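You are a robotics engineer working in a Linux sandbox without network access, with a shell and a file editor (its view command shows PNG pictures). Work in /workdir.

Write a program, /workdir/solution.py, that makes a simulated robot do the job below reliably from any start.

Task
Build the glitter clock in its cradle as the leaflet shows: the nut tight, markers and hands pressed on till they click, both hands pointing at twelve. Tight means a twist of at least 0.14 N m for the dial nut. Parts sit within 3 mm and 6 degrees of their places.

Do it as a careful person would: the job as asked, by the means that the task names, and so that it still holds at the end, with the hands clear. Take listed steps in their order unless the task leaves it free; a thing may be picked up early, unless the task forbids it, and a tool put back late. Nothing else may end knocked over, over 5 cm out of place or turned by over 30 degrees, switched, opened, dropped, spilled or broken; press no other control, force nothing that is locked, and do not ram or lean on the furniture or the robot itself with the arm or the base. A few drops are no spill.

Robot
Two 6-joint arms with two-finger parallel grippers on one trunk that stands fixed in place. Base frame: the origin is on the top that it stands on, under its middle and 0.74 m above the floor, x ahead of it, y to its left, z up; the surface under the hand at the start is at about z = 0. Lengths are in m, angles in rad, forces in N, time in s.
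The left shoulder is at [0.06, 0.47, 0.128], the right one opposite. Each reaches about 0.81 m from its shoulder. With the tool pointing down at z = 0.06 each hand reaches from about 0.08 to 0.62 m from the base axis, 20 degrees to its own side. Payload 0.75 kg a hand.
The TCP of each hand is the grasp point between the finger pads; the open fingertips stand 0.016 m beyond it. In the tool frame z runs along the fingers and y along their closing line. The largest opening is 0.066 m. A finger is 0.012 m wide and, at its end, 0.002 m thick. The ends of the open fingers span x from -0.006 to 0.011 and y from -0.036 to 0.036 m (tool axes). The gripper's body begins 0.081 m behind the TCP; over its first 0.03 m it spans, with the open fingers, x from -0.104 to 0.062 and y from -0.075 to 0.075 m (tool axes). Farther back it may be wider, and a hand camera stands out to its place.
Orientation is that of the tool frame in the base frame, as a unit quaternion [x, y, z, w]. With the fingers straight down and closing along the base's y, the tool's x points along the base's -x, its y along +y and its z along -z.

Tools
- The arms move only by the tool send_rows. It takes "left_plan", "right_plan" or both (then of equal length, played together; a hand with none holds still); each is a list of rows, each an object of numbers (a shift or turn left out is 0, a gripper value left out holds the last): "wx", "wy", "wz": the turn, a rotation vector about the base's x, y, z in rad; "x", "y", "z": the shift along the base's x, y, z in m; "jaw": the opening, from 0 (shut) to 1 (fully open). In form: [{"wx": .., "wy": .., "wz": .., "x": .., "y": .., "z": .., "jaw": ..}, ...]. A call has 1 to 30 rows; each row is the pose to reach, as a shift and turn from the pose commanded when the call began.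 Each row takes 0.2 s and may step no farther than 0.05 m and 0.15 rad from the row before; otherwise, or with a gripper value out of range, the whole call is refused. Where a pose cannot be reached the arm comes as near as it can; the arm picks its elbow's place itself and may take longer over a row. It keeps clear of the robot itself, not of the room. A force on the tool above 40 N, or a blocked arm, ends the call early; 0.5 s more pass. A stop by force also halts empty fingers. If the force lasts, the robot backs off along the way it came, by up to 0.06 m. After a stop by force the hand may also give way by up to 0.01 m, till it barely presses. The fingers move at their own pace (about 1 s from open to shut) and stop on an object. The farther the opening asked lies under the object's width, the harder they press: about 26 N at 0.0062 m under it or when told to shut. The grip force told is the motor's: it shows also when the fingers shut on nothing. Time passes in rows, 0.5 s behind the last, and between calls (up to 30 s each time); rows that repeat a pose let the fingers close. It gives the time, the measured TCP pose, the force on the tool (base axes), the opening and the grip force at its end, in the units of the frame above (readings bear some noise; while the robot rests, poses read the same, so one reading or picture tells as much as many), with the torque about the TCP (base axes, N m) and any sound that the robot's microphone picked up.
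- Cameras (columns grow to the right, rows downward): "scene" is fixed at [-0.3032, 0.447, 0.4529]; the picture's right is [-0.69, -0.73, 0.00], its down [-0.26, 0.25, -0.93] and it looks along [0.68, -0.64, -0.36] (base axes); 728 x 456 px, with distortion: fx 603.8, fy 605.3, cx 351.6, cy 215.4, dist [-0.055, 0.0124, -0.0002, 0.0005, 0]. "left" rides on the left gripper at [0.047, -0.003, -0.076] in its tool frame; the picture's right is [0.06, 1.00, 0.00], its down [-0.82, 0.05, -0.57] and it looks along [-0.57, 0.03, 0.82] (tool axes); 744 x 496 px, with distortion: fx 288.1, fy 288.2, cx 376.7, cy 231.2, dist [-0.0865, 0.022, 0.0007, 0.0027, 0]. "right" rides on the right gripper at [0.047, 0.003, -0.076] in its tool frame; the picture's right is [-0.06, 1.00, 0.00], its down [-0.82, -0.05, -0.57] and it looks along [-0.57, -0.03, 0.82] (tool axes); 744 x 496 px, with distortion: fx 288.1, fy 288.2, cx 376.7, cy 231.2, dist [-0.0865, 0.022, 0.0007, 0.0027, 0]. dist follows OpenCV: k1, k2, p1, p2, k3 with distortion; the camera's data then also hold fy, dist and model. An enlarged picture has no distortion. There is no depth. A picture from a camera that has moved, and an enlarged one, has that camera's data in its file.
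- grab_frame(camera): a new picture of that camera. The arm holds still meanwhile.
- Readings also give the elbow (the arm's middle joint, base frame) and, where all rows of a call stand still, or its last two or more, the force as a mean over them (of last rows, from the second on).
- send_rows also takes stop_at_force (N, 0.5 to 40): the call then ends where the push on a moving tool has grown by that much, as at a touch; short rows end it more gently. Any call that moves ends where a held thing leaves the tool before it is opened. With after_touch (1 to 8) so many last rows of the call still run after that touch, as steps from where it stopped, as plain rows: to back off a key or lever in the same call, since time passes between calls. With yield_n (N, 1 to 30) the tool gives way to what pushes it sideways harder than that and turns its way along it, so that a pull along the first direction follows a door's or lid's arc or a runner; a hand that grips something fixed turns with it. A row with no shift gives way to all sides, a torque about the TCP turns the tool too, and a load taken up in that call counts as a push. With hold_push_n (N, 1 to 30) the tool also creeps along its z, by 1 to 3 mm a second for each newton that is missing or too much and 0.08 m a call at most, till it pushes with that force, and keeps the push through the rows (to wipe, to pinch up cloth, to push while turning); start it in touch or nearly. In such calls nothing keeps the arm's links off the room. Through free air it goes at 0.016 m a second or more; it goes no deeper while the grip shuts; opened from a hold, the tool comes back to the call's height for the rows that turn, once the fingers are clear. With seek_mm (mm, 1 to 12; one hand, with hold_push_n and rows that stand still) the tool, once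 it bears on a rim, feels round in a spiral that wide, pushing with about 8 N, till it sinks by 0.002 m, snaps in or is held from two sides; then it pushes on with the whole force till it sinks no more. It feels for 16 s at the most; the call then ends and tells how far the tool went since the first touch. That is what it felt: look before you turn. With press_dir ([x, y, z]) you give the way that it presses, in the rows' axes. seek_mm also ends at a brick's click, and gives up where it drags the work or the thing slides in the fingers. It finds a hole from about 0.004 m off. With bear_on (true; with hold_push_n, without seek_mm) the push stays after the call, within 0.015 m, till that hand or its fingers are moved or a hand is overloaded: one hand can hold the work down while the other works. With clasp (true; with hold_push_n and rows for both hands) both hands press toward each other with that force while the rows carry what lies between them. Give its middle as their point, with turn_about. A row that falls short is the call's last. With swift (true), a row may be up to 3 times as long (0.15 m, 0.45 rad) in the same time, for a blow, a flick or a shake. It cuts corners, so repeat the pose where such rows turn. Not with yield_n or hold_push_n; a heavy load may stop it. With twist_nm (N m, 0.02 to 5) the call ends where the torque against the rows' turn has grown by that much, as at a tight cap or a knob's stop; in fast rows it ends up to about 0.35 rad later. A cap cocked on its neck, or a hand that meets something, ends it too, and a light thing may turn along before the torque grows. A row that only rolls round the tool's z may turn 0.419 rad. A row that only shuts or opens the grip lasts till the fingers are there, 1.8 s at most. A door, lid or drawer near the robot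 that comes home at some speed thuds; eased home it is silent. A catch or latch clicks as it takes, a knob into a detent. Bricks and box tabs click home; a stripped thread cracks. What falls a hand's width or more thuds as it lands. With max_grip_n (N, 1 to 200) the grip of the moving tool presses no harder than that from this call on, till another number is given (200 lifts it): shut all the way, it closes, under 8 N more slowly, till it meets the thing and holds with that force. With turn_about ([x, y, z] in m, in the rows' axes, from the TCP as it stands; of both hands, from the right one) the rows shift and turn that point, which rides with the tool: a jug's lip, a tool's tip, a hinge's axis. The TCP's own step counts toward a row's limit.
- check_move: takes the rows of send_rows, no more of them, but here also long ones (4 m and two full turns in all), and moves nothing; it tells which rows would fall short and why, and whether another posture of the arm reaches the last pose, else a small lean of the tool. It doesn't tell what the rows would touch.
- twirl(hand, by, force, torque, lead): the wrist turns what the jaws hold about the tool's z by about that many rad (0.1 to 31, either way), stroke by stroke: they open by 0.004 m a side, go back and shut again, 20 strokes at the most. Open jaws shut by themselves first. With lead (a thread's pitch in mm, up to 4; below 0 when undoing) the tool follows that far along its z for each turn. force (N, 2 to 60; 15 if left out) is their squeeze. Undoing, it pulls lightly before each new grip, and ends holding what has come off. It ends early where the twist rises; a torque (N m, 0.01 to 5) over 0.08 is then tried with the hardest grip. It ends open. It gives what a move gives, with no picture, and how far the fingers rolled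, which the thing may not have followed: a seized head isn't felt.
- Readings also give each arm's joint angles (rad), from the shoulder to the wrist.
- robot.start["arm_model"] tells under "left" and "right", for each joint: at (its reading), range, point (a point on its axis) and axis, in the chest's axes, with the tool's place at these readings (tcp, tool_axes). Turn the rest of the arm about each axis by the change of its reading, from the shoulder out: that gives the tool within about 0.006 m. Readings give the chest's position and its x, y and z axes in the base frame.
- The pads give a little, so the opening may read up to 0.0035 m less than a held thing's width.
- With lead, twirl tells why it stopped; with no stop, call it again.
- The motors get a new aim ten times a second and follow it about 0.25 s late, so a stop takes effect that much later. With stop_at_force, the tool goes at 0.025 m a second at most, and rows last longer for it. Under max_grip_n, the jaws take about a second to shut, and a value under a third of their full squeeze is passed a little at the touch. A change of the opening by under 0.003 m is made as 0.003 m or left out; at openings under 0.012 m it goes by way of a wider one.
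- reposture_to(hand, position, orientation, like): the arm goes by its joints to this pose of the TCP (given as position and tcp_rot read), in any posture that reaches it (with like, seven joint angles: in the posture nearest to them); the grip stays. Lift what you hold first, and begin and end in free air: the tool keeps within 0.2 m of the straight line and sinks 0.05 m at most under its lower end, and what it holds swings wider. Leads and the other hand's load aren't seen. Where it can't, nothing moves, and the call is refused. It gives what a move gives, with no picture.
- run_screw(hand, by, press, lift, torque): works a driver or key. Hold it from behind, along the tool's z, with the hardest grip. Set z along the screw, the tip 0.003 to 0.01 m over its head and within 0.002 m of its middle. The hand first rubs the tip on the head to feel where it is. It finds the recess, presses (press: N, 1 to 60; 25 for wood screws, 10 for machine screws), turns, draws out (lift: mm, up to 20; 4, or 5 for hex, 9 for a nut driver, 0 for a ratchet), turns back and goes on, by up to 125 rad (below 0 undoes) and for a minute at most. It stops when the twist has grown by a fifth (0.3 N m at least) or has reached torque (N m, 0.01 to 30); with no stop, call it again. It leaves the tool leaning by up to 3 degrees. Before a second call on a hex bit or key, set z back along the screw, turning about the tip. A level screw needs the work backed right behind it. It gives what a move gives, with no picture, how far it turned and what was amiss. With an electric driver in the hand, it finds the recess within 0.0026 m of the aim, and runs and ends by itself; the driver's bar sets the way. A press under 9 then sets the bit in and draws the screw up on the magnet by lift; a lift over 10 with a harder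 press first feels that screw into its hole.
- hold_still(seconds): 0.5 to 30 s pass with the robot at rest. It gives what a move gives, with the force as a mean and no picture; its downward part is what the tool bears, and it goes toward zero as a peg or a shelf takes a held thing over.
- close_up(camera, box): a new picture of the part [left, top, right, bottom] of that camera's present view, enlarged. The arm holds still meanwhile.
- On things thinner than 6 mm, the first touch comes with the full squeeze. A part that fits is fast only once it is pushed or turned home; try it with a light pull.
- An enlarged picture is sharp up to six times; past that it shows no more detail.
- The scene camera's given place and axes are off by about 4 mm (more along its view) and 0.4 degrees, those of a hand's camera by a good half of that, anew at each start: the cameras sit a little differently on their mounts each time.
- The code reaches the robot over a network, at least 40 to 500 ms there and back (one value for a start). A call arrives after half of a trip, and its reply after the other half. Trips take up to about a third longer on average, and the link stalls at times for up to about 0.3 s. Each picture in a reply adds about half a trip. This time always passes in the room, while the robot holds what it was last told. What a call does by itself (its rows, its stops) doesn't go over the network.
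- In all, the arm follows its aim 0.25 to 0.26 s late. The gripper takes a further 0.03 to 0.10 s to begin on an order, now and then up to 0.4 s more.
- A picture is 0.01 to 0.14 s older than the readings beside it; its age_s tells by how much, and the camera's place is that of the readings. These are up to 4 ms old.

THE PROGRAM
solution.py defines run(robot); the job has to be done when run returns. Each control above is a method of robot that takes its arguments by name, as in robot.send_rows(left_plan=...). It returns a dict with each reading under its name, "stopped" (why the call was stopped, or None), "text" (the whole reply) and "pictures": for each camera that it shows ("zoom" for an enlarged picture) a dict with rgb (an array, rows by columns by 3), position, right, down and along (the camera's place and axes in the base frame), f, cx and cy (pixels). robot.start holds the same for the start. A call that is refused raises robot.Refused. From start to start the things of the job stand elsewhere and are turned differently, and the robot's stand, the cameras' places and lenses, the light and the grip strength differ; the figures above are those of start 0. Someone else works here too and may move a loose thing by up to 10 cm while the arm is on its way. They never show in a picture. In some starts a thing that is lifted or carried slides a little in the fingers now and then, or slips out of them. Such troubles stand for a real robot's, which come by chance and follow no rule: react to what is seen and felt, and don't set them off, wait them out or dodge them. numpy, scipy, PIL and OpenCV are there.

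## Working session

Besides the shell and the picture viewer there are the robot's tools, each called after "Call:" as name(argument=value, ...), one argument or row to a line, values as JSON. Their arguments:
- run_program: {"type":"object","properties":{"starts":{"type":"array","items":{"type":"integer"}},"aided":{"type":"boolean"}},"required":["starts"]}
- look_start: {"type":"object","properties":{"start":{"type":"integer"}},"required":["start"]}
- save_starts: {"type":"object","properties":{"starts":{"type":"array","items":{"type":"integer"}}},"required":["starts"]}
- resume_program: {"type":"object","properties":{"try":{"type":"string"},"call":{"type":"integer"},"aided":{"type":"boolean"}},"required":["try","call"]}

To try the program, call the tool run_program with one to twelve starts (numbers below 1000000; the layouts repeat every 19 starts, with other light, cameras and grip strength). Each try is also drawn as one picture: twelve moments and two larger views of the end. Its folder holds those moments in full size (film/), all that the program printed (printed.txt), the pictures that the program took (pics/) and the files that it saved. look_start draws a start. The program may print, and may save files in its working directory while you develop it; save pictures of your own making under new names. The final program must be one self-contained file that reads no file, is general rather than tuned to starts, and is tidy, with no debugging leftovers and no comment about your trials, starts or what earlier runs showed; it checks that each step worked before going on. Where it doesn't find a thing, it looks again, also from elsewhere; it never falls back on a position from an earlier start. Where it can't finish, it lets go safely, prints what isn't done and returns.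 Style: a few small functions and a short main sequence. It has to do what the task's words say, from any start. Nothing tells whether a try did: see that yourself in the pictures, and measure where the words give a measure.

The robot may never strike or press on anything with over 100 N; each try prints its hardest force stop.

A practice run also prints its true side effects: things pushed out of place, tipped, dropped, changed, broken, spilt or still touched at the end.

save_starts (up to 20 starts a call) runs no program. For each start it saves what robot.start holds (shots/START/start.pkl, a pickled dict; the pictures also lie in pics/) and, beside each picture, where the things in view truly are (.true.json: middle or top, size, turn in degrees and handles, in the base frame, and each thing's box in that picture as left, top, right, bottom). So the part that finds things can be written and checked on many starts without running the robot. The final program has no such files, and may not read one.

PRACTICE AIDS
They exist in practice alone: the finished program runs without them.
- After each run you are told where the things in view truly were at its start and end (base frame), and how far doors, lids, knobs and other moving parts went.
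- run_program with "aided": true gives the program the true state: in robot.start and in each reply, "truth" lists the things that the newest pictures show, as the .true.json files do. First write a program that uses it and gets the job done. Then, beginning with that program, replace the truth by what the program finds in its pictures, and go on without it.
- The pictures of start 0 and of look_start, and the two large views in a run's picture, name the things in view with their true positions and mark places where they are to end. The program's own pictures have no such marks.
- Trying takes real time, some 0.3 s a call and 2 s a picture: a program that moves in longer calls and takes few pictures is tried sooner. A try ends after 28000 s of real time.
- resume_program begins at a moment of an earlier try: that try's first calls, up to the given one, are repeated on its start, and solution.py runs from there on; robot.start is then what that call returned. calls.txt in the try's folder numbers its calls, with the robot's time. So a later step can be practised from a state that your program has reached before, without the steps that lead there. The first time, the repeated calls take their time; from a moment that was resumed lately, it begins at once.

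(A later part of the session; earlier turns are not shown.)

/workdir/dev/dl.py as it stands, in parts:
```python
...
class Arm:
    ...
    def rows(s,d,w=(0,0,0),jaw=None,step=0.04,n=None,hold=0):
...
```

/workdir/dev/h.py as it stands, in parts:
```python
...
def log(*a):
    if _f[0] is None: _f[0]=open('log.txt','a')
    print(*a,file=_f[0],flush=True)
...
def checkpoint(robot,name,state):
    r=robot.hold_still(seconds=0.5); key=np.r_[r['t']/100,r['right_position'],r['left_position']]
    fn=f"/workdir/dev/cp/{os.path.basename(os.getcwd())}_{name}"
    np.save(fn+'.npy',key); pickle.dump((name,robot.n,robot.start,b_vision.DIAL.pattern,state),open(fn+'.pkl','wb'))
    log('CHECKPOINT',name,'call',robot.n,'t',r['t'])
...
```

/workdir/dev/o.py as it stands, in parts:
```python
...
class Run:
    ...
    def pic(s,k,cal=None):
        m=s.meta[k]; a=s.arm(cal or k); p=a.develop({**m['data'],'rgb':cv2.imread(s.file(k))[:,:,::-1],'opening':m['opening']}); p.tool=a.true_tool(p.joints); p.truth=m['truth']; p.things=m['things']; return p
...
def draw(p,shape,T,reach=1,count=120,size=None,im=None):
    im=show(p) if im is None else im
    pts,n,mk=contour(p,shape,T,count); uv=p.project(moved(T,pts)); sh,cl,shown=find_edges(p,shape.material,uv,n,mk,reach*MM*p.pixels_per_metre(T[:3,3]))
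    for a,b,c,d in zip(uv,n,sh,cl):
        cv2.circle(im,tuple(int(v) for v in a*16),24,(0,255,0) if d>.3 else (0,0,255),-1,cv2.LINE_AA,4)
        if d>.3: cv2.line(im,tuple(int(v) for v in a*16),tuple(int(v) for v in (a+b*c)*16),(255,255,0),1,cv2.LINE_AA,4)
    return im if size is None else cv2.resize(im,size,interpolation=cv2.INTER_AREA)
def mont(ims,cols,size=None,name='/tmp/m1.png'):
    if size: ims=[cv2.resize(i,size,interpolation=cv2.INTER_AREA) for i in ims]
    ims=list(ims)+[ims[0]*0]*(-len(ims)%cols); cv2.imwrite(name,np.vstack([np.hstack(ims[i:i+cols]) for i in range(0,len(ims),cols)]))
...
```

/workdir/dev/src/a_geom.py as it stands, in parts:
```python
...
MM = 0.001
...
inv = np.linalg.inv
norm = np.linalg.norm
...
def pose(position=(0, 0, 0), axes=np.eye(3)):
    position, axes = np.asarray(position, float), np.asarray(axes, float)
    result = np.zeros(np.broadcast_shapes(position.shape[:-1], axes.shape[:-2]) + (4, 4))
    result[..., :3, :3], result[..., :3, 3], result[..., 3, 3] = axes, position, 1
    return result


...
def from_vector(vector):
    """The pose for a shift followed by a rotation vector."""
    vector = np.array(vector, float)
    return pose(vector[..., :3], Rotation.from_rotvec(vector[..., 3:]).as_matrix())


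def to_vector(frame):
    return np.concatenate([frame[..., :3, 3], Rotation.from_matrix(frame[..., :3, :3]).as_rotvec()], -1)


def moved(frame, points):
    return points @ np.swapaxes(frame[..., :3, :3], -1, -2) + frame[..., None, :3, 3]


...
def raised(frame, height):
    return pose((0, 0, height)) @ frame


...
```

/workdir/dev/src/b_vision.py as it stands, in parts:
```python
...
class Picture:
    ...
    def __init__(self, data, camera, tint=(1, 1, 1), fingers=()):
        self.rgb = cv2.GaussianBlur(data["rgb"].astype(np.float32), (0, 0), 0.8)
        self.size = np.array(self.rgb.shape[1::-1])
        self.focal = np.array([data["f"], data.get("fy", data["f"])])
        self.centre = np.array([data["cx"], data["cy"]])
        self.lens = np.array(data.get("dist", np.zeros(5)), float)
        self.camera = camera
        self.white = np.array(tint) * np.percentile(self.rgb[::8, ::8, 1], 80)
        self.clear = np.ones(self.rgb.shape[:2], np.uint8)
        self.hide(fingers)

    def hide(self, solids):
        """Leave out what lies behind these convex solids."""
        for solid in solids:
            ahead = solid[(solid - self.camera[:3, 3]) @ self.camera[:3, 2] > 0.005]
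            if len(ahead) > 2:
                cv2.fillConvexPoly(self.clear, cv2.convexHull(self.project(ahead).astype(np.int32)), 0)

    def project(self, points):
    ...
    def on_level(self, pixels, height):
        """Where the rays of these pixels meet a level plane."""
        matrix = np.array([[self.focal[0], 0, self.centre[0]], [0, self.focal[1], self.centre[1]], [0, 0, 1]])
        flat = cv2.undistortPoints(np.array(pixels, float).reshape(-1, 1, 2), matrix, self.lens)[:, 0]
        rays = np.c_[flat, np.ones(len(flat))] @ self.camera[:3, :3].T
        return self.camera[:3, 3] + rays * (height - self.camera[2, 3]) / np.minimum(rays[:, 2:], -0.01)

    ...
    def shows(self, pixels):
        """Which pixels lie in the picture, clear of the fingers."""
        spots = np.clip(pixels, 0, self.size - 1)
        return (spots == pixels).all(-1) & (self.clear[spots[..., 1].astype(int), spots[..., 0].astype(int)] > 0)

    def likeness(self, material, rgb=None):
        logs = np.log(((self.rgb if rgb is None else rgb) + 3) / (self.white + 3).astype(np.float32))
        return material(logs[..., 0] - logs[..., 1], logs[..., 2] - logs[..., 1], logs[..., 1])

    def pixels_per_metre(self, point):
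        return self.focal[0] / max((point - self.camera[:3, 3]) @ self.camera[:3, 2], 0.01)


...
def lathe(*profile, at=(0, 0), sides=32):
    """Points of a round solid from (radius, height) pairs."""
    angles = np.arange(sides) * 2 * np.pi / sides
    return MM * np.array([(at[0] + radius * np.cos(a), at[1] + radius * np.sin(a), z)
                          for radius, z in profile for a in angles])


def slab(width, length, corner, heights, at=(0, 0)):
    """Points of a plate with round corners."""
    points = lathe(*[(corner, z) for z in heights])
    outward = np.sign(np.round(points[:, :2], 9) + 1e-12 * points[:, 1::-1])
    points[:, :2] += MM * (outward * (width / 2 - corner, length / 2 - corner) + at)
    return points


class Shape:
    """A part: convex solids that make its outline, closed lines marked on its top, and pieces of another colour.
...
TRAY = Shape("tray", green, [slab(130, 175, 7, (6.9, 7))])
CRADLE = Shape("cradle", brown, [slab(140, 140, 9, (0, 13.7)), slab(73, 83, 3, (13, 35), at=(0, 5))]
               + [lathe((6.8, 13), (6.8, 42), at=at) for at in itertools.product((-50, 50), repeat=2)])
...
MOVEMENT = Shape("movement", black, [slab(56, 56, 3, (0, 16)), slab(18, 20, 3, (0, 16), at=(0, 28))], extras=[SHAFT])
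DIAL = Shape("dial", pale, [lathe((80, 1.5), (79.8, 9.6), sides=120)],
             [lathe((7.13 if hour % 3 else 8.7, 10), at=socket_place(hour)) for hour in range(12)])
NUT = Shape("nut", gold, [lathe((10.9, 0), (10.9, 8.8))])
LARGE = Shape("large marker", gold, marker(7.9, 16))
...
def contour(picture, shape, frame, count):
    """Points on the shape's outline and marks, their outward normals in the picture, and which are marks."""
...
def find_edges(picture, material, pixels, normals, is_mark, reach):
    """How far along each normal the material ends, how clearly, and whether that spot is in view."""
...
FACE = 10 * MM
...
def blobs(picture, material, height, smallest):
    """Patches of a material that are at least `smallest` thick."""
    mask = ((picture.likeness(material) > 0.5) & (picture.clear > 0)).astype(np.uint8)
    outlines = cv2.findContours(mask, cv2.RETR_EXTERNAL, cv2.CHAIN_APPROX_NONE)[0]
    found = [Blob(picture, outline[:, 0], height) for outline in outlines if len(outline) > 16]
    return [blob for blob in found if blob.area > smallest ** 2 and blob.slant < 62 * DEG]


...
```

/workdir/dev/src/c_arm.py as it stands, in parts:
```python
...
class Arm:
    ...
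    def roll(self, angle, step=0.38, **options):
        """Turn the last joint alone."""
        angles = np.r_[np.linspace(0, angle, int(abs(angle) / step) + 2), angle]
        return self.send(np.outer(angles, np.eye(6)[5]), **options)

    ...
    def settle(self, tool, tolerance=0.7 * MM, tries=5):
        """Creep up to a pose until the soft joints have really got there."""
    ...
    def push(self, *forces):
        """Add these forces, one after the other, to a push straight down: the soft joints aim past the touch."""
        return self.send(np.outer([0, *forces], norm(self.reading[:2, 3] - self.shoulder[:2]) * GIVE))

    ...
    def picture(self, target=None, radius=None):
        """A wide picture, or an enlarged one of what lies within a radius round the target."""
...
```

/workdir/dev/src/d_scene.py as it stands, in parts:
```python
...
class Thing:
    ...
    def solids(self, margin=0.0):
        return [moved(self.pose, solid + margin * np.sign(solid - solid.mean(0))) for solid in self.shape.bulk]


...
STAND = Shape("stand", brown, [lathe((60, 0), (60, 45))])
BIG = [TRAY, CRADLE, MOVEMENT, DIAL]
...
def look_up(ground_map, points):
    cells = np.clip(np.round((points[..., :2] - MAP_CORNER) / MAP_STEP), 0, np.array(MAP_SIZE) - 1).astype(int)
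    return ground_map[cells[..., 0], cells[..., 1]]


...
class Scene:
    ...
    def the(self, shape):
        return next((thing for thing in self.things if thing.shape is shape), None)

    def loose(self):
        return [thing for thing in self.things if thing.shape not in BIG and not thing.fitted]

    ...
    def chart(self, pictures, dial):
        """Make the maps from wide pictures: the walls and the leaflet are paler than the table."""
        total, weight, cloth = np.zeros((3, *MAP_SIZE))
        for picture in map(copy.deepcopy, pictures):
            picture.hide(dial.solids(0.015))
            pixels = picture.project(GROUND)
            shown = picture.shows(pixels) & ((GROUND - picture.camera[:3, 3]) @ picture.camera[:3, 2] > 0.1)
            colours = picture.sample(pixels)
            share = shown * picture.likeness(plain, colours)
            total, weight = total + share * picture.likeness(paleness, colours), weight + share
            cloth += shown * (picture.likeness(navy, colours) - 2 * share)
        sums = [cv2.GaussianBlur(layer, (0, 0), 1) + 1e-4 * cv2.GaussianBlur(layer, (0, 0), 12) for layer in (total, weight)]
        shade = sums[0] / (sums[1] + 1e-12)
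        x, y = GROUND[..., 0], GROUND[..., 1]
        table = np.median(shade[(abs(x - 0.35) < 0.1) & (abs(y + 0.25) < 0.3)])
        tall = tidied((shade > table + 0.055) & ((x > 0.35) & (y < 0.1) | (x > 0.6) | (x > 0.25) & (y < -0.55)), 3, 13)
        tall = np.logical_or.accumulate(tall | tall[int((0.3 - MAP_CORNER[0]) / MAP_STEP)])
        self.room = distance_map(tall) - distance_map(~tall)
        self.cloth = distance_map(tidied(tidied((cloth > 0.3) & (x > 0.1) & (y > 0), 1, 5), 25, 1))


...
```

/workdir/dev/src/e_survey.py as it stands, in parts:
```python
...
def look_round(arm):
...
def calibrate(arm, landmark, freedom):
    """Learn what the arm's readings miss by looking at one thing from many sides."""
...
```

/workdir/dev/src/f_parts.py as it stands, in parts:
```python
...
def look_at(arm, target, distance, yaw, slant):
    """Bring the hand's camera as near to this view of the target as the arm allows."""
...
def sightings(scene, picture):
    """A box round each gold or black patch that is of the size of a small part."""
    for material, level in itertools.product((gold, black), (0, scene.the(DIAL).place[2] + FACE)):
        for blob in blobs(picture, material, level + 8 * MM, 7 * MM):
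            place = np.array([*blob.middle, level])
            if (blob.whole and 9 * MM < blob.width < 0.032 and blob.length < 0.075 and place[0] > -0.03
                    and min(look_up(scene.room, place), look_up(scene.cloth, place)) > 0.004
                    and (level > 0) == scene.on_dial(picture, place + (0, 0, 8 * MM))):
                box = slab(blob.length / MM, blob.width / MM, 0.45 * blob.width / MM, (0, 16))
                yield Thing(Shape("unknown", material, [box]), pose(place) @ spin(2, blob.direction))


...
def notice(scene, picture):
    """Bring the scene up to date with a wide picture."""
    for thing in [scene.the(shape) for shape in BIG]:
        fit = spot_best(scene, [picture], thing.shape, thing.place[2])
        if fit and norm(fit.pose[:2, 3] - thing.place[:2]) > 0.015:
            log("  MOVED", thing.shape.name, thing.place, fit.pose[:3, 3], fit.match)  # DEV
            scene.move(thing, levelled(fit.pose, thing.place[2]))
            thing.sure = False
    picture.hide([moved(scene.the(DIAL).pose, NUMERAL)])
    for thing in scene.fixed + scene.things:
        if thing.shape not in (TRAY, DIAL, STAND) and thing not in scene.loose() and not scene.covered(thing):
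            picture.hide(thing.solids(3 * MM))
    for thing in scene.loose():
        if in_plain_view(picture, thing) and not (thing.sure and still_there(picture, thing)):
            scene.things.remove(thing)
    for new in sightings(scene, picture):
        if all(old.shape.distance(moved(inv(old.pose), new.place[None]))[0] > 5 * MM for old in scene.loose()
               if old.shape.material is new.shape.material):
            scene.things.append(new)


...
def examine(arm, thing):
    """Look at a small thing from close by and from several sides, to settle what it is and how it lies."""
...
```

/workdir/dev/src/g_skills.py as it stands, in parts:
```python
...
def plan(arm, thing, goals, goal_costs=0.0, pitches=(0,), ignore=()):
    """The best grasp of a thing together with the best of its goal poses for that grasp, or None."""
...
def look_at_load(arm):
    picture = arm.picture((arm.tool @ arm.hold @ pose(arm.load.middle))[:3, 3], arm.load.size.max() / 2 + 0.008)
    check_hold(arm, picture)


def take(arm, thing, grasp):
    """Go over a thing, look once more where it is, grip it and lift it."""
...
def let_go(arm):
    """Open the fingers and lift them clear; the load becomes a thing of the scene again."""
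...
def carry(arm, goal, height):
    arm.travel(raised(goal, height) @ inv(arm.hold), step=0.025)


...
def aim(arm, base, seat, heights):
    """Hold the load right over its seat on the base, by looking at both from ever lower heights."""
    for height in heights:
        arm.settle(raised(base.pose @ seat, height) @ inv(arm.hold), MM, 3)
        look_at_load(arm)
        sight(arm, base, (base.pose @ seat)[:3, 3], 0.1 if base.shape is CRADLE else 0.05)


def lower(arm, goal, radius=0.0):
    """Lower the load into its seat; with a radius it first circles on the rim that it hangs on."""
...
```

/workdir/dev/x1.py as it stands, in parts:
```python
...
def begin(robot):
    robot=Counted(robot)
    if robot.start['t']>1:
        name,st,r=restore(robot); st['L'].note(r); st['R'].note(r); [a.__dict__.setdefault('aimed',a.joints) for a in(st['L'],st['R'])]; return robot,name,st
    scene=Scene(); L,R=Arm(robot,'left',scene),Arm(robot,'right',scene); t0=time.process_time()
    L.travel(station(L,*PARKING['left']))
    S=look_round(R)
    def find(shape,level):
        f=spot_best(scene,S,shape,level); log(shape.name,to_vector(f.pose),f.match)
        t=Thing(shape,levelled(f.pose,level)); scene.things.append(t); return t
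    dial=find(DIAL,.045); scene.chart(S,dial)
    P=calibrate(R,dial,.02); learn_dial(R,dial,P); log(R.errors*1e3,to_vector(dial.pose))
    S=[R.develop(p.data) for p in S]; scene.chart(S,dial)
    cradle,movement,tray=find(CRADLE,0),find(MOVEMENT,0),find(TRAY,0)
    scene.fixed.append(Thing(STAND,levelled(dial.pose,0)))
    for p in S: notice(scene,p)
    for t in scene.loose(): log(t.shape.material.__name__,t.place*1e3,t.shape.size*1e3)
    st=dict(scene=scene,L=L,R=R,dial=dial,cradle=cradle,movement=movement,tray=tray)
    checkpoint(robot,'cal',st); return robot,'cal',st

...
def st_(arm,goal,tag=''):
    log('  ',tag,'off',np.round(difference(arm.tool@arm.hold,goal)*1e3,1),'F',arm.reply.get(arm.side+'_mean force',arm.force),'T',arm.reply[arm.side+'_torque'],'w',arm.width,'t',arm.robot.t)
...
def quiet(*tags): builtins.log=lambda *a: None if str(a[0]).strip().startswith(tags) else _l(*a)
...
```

View /workdir/start0/pics/000_scene.png

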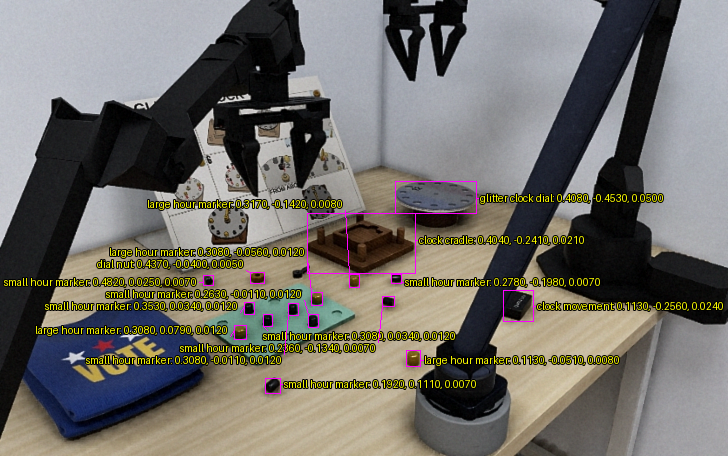

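```bash
cd /workdir/dev/src; python3 - <<'E'
import re
def sub(f,a,b):
    s=open(f).read(); assert s.count(a)==1,(f,a,s.count(a)); open(f,'w').write(s.replace(a,b))
sub('b_vision.py','''    def hide(self, solids):
        """Leave out what lies behind these convex solids."""
        for solid in solids:
            ahead = solid[(solid - self.camera[:3, 3]) @ self.camera[:3, 2] > 0.005]
            if len(ahead) > 2:
                cv2.fillConvexPoly(self.clear, cv2.convexHull(self.project(ahead).astype(np.int32)), 0)
''','''    def covered_by(self, solids):
        mask = np.zeros(self.rgb.shape[:2], np.uint8)
        for solid in solids:
            ahead = solid[(solid - self.camera[:3, 3]) @ self.camera[:3, 2] > 0.005]
            if len(ahead) > 2:
                cv2.fillConvexPoly(mask, cv2.convexHull(self.project(ahead).astype(np.int32)), 1)
        return mask > 0

    def hide(self, solids, in_front=()):
        """Leave out these convex solids and what lies behind them."""
        self.clear = self.clear & (self.covered_by(in_front) | ~self.covered_by(solids))
''')
sub('b_vision.py','''        self.clear = np.ones(self.rgb.shape[:2], np.uint8)
        self.hide(fingers)
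''','''        self.clear = ~self.covered_by(fingers)
''')
sub('b_vision.py','''(self.clear[spots[..., 1].astype(int), spots[..., 0].astype(int)] > 0)''','''self.clear[spots[..., 1].astype(int), spots[..., 0].astype(int)]''')
sub('b_vision.py','''((picture.likeness(material) > 0.5) & (picture.clear > 0))''','''((picture.likeness(material) > 0.5) & picture.clear)''')
sub('b_vision.py','''NUT = Shape(''','''NUMERAL = slab(26, 20, 2, (10,), at=(0, 46))
NUT = Shape(''')
sub('d_scene.py','''map(copy.deepcopy, pictures)''','''map(copy.copy, pictures)''')
sub('f_parts.py','''    for material, level in itertools.product((gold, black), (0, scene.the(DIAL).place[2] + FACE)):
        for blob in blobs(picture, material, level + 8 * MM, 7 * MM):
            place = np.array([*blob.middle, level])
            if (blob.whole and 9 * MM < blob.width < 0.032 and blob.length < 0.075 and place[0] > -0.03
                    and min(look_up(scene.room, place), look_up(scene.cloth, place)) > 0.004
                    and (level > 0) == scene.on_dial(picture, place + (0, 0, 8 * MM))):
''','''    face = scene.the(DIAL).place + (0, 0, FACE)
    for material, level in itertools.product((gold, black), (0, face[2])):
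        for blob in blobs(picture, material, level + 8 * MM, 7 * MM):
            place = np.array([*blob.middle, level])
            on_dial = norm(picture.on_level(picture.project(place + (0, 0, 8 * MM)), face[2]) - face) < DIAL.radius
            if (blob.whole and 9 * MM < blob.width < 0.032 and blob.length < 0.075 and place[0] > -0.03
                    and min(look_up(scene.room, place), look_up(scene.cloth, place)) > 0.004 and on_dial == (level > 0)):
''')
sub('f_parts.py','''    picture.hide([moved(scene.the(DIAL).pose, NUMERAL)])
    for thing in scene.fixed + scene.things:
        if thing.shape not in (TRAY, DIAL, STAND) and thing not in scene.loose() and not scene.covered(thing):
            picture.hide(thing.solids(3 * MM))
''','''    picture, dial, movement = copy.copy(picture), scene.the(DIAL), scene.the(MOVEMENT)
    picture.hide([solid for thing in (*scene.fixed, scene.the(CRADLE), movement) for solid in thing.solids(3 * MM)], dial.solids())
    picture.hide([moved(dial.pose, NUMERAL), *movement.solids(3 * MM)[-2:]]
                 + [solid for thing in scene.things if thing.fitted and thing.shape not in BIG for solid in thing.solids(3 * MM)])
''')
E
cd ..; sed -i "s/\[a.__dict__.setdefault('aimed',a.joints) for a in(st\['L'\],st\['R'\])\]; return/return/; s/name,st,r=restore(robot); /name,st,r=restore(robot); [(a.__dict__.setdefault('aimed',a.joints),a.__dict__.setdefault('snapped',False)) for a in(st['L'],st['R'])]; /" x1.py; grep -n restore x1.py
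cat > /workdir/solution.py <<'E'
import sys; sys.path.insert(0,'/workdir/dev')
from x1 import *
quiet('settle')
def run(robot):
    robot,name,st=begin(robot); globals().update(st)
    for t in scene.things: log(t.shape.name,t.shape.material.__name__,t.place*1e3,t.shape.size*1e3,t.sure,t.fitted)
    m=examine(R,min(scene.loose(),key=lambda t:norm(t.place[:2]-(.40,-.10))))
    seat=pose((0,0,29.8*MM)); g,goal=plan(R,m,(dial.pose@seat)[None],ignore=(dial,movement))
    take(R,m,g); carry(R,goal,.025); aim(R,dial,seat,(.025,.011)); goal=dial.pose@seat; log(to_vector(R.hold)*1e3)
    checkpoint(robot,'hourover',st)
    R.settle(raised(goal,.008)@inv(R.hold),.45*MM,8); st_(R,goal,'rim')
    lower(R,raised(goal,.001)); st_(R,goal,'low'); look_at_load(R)
    R.settle(raised(goal,.002)@inv(R.hold),.45*MM,4); st_(R,goal,'rim')
    lower(R,raised(goal,-.008)); st_(R,goal,'low');  look_at_load(R)
    for F in(6,12,18,24,30):
        R.push(F,F+.001); st_(R,goal,F); look_at_load(R); R.push(-F)
        if R.snapped: break
    m=let_go(R); m.fitted=True; R.picture(m.middle,.04)
    look_at(R,dial.middle,.15,0,60); R.picture(dial.middle+(0,0,.02),.04)
    checkpoint(robot,'hour',st)
E
```

```text
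8:        name,st,r=restore(robot); [(a.__dict__.setdefault('aimed',a.joints),a.__dict__.setdefault('snapped',False)) for a in(st['L'],st['R'])]; st['L'].note(r); st['R'].note(r); return robot,name,st
```

Call:
resume_program(
  try="036_start0",
  call=372,
  aided=true,
)

```text
start 0: the program ran to its end; ended at 800 s after 59 calls; force stops 0; side effects: none; picture: runs/037_start0/film.png
truly, at the start (base frame, m): clock cradle middle [0.404, -0.241, 0.021], turned -178.0 degrees; clock movement middle [0.113, -0.256, 0.024], turned -76.0 degrees; glitter clock dial middle [0.408, -0.453, 0.05], turned -84.0 degrees; dial nut middle [0.437, -0.04, 0.005], turned -122.0 degrees; small hour marker middle [0.192, 0.111, 0.007], turned 105.0 degrees; small hour marker middle [0.308, 0.034, 0.012], turned -90.0 degrees; large hour marker middle [0.308, 0.079, 0.012], turned -90.0 degrees; small hour marker middle [0.353, 0.034, 0.012], turned -90.0 degrees; small hour marker middle [0.263, -0.011, 0.012], turned -90.0 degrees; large hour marker middle [0.308, -0.056, 0.012], turned -90.0 degrees; small hour marker middle [0.236, -0.134, 0.007], turned 20.0 degrees; small hour marker middle [0.308, -0.011, 0.012], turned -90.0 degrees; large hour marker middle [0.317, -0.142, 0.008], turned 90.0 degrees; small hour marker middle [0.482, 0.025, 0.007], turned -17.0 degrees; small hour marker middle [0.278, -0.198, 0.007], turned -131.0 degrees; large hour marker middle [0.113, -0.051, 0.008], turned 40.0 degrees
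truly, at the end (base frame, m): clock cradle middle [0.407, -0.235, 0.021], turned 158.0 degrees; clock movement middle [0.405, -0.24, 0.053], turned 158.0 degrees; glitter clock dial middle [0.407, -0.235, 0.047], turned 158.0 degrees; dial nut middle [0.407, -0.236, 0.056], turned 9.0 degrees; small hour marker middle [0.192, 0.111, 0.007], turned 105.0 degrees; small hour marker middle [0.308, 0.034, 0.012], turned -90.0 degrees; large hour marker middle [0.308, 0.079, 0.012], turned -90.0 degrees; small hour marker middle [0.353, 0.034, 0.012], turned -90.0 degrees; small hour marker middle [0.263, -0.011, 0.012], turned -90.0 degrees; large hour marker middle [0.308, -0.056, 0.012], turned -90.0 degrees; small hour marker middle [0.236, -0.134, 0.007], turned 20.0 degrees; small hour marker middle [0.308, -0.011, 0.012], turned -90.0 degrees; large hour marker middle [0.317, -0.142, 0.008], turned 90.0 degrees; small hour marker middle [0.482, 0.025, 0.007], turned -17.0 degrees; small hour marker middle [0.278, -0.198, 0.007], turned -131.0 degrees; large hour marker middle [0.113, -0.051, 0.008], turned 40.0 degrees
```

```bash
cd /workdir/runs; cat 037*/log.txt; tail -5 037*/printed.txt
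```

```text
RESTORED /workdir/dev/cp/036_start0_tight.npy 0.00020000000000000573
cradle brown [412.1 -233.6   0.0] [140.0 140.0  42.0] True True
tray green [312.8  12.7   0.0] [130.0 175.0   0.1] False False
unknown gold [117.3 -50.4   0.0] [ 20.5  14.1  16.0] False False
unknown black [268.3 -10.0   0.0] [ 14.6  13.9  16.0] False False
unknown gold [502.3  70.5   0.0] [ 61.6  14.4  16.0] False False
unknown gold [313.9  81.4   0.0] [ 18.9  14.8  16.0] False False
unknown black [197.0 110.2   0.0] [ 20.6  12.5  16.0] False False
unknown black [313.8  35.3   0.0] [ 17.1  15.1  16.0] False False
unknown black [242.2 -136.0   0.0] [ 20.5  17.1  16.0] False False
movement black [411.1 -233.1  29.3] [ 56.0  66.0  16.0] False True
dial pale [411.3 -233.5  41.8] [160.0 160.0   8.1] True True
unknown gold [322.3 -141.2   0.0] [ 24.4  15.5  16.0] False False
unknown gold [311.3 -56.7   0.0] [ 17.1  16.6  16.0] False False
unknown black [285.1 -194.6   0.0] [ 28.4  13.9  16.0] False False
unknown black [312.3 -10.7   0.0] [ 16.3  14.9  16.0] False False
unknown black [355.1  38.9   0.0] [ 26.4  13.8  16.0] False False
unknown black [486.0  23.8   0.0] [ 21.6  16.6  16.0] False False
unknown black [415.8 -106.6   0.0] [ 43.9  16.9  16.0] False False
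nut gold [411.3 -233.5  51.8] [ 21.8  21.8   8.8] True True
  pic 1 call 375 t 712.9
  pic 2 call 376 t 712.9
  pic 3 call 378 t 718.6
  pic 4 call 379 t 718.6
   recognise [('small marker', 0.13), ('hour hand', 0.64), ('lying small marker', 0.16), ('lying small marker', 0.19)]
  examined hour hand [412.2 -107.1   4.4] -162 0.64
  plan hour hand right 2.2
  pic 5 call 381 t 723.0
   hover [ -0.0  -0.0   0.0   0.1  -0.8  10.5] 0.55
   gripped 0.0148 [  1.0   0.2  -1.5   4.8   0.5   1.3]
  pic 6 call 390 t 741.4
   hold [ -0.1  -0.0   0.1   3.3  10.9  12.1] 0.63 0.0148
  pic 7 call 394 t 749.7
   hold [ -0.4   0.1   0.5   2.1  17.7   2.5] 0.73 0.0148
  pic 8 call 395 t 749.7
   sight [  0.7  -0.1   0.1  -1.1  -0.0 -13.5] 0.85 280
  pic 9 call 397 t 753.0
   hold [ -0.2  -0.1   0.4  -0.4  11.8   3.1] 0.77 0.0148
  pic 10 call 398 t 753.0
   sight [ -0.2   0.2  -0.0   0.4   0.2  -0.1] 0.85 267
[ -0.9  -0.0   1.5 -2175.6 -2217.3  45.1]
CHECKPOINT hourover call 399 t 755.5
   rim off [ -0.1  -0.1   8.5   1.1  -0.3  -3.5] F [ -0.2   0.4  -1.6] T [0.06, 0.04, 0.0] w 0.0148 t 769.5
   lower 0.0 [ -0.0   1.0   0.6   3.8  -1.1   1.9] [  0.9  -0.7  -1.7]
   low off [ -0.0   1.0   1.6   3.8  -1.1   1.9] F [  0.9  -0.7  -1.7] T [0.05, -0.18, 0.0] w 0.0148 t 772.9
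  pic 11 call 409 t 772.9
   hold [ -0.1  -0.1   0.2  -0.6   7.4   5.1] 0.78 0.0148
   rim off [ -0.1   0.4   1.7  -0.8  -1.1   1.2] F [  2.0   1.1   0.6] T [0.08, 0.03, -0.04] w 0.0148 t 775.3
   lower 0.0 [  0.1   0.4   0.8   4.2   2.0   1.1] [  0.9  -0.4  -1.8]
   low off [  0.1   0.4  -7.2   4.2   2.0   1.1] F [  0.9  -0.4  -1.8] T [0.02, -0.12, 0.0] w 0.0148 t 778.7
  pic 12 call 413 t 778.7
   hold [ -0.1  -0.1   0.1  -0.5   8.3   3.1] 0.75 0.0148
   6 off [  0.2   0.3  -7.2  -1.7   6.7  -1.8] F [  0.9  -0.2  -0.1] T [0.09, -0.23, -0.02] w 0.0148 t 780.4
  pic 13 call 415 t 780.4
   hold [ -0.0  -0.0   0.0  -0.4   5.8   1.3] 0.76 0.0148
   12 off [ -0.1   0.4  -8.4  -9.7   9.8  -3.1] F [  2.5   2.5   4.3] T [-0.07, 0.16, 0.02] w 0.0148 t 783.0
  pic 14 call 418 t 783.0
   hold [  0.0  -0.0  -0.0  -0.3   4.3   0.3] 0.79 0.0148
   18 off [ -0.1   0.3  -8.8  -9.2  12.0  -0.5] F [  4.4   3.5  11.8] T [-0.17, 0.08, 0.05] w 0.0148 t 785.8
  pic 15 call 421 t 785.8
   hold [ -0.0  -0.0   0.0  -0.3   3.4   0.5] 0.77 0.0148
  [423 send_rows] None ['heard: snap']
   24 off [  0.1   0.1 -10.2 -13.3  15.3  -3.7] F [  5.4   3.2  17.7] T [-0.16, 0.08, 0.01] w 0.0148 t 788.5
  pic 16 call 424 t 788.5
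   hold [ -0.0   0.0  -0.2   0.4   8.0   0.3] 0.78 0.0148
  pic 17 call 428 t 795.1
  pic 18 call 430 t 798.3
CHECKPOINT hour call 431 t 800.0
```

```bash
cd /workdir/dev; python3 o.py 037 3 480 6 9 11 16 17 18
```

```text
(no output)
```

View /tmp/m1.png

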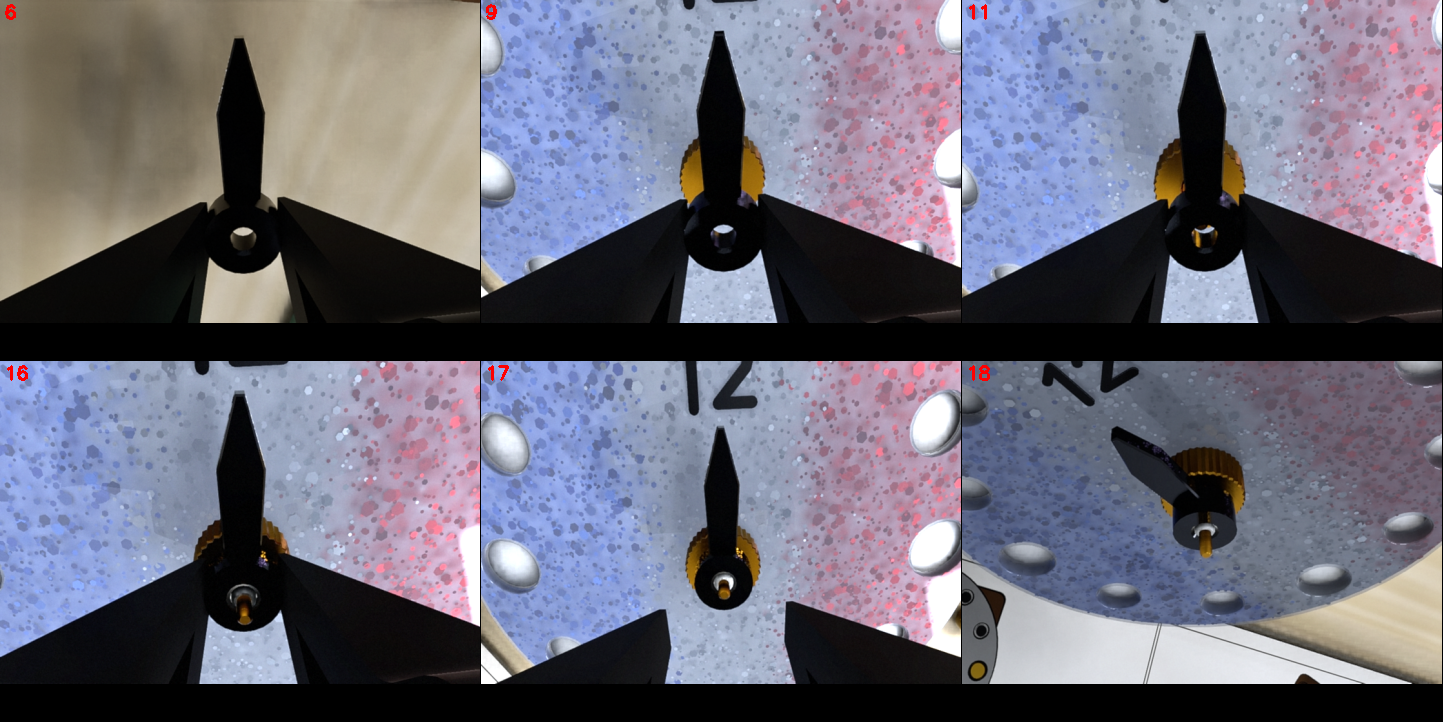

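```bash
cd /workdir/dev; export OMP_NUM_THREADS=1; cat > t32.py <<'E'
from o import *
np.set_printoptions(linewidth=200,formatter={'float':lambda v:f'{v:6.2f}'})
r=Run('037')
def mk(v):
    R,H,z0,z1,w0,w1,y1,w2,y2=v
    corners=[(s*x,y,z) for x,y in((w0,5),(w1,y1),(w2,y2)) for s in(-1,1) for z in(z0,z1)]
    return Shape('h',black,[lathe((R,0),(R,H)),MM*np.array(corners)])
v=np.array([7.9,8,0,3.8,3,4.4,24.3,1.1,35.6])
G=[[r.pic(k) for k in ks] for ks in((2,4,5),(17,18))]
T=[[p for n,p in r.meta[5]['things'] if n=='hour hand'][0],raised([p for n,p in r.meta[17]['things'] if n=='hour hand'][0],.002)]
for it in range(6):
    sh=mk(v); rows=[]
    for gi,(P,t) in enumerate(zip(G,T)):
        f=Fit(P,sh,t,(3,3,3,.05,.05,5),(2,1,.7,.5)); T[gi]=f.pose
        for p in P:
            pts,n,mkk=contour(p,sh,f.pose,300); uv=p.project(moved(f.pose,pts)); sc=p.pixels_per_metre(f.pose[:3,3]); s,c,_=find_edges(p,black,uv,n,mkk,.7*MM*sc)
            rows.append((gi,p,n,uv+n*s[:,None],c,sc))
    def res(x):
        s2=mk(x[:9]); out=[]
        for gi,p,n,e,c,sc in rows:
            t=T[gi]@from_vector(np.r_[x[9+4*gi:12+4*gi]*MM,0,0,x[12+4*gi]*DEG])
            d=[]
            for so in s2.solids:
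                h=cv2.convexHull(p.project(moved(t,so)).astype(np.float32),returnPoints=False)[:,0]; q=p.project(moved(t,so))[h]; st=np.roll(q,-1,0)-q; nn=st[:,::-1]*(1,-1)/(norm(st,axis=1)[:,None]+1e-9)
                d.append((e@nn.T-(q*nn).sum(1)).max(1))
            out.append(np.min(d,0)/sc/MM*np.sqrt(c))
        return np.r_[np.concatenate(out),(x[:9]-v)*.05,x[9:]*.02]
    x=least_squares(res,np.r_[v,np.zeros(8)],loss='cauchy',f_scale=.12,diff_step=None).x; v=x[:9]; print(v,x[9:],f.match)
d=[p for n,p in r.meta[17]['things'] if n=='dial'][0]; print(to_vector(T[0])*1e3,to_vector(inv(d)@T[1])*1e3)
mont([draw(p,mk(v),t,.7,160,(560,420)) for P,t in zip(G,T) for p in P],3)
E
python3 t32.py
cat > /workdir/solution.py <<'E'
import sys; sys.path.insert(0,'/workdir/dev')
from x1 import *
quiet('settle')
def run(robot):
    robot,name,st=begin(robot); globals().update(st)
    L.tint=R.tint
    S=look_round(L); calibrate(L,tray,.02); log(L.errors*1e3,tray.place*1e3)
    checkpoint(robot,'leftcal',st)
E
```

```text
[  7.91   8.37  -0.02   3.77   3.51   4.37  23.66   0.80  35.82] [  0.01   0.11  -0.16  -0.03  -0.01   0.20  -0.14   0.01] 0.4954988867021059
[  7.90   8.38  -0.01   3.77   3.51   4.37  23.66   0.79  35.84] [ -0.00  -0.00  -0.01   0.01   0.01  -0.02   0.03   0.00] 0.6444068337324443
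[  7.91   8.38  -0.01   3.77   3.51   4.37  23.66   0.78  35.86] [ -0.00  -0.01  -0.00   0.01   0.01  -0.02   0.03   0.00] 0.6441450504803724
[  7.91   8.38  -0.02   3.77   3.51   4.37  23.66   0.79  35.84] [ -0.00  -0.01  -0.00   0.01   0.01  -0.01   0.03   0.01] 0.6441064209217003
[  7.91   8.38  -0.01   3.77   3.51   4.37  23.66   0.78  35.86] [ -0.00  -0.01  -0.00   0.01   0.01  -0.02   0.03   0.00] 0.6443243153216226
[  7.91   8.38  -0.02   3.77   3.51   4.37  23.66   0.79  35.84] [ -0.00  -0.01  -0.00   0.01   0.01  -0.01   0.03   0.01] 0.6440811215621737
[407.85 -94.13   0.33  -0.17   2.07 -2819.01] [  0.03   0.73  20.31  26.80  -3.85  -2.79]
```

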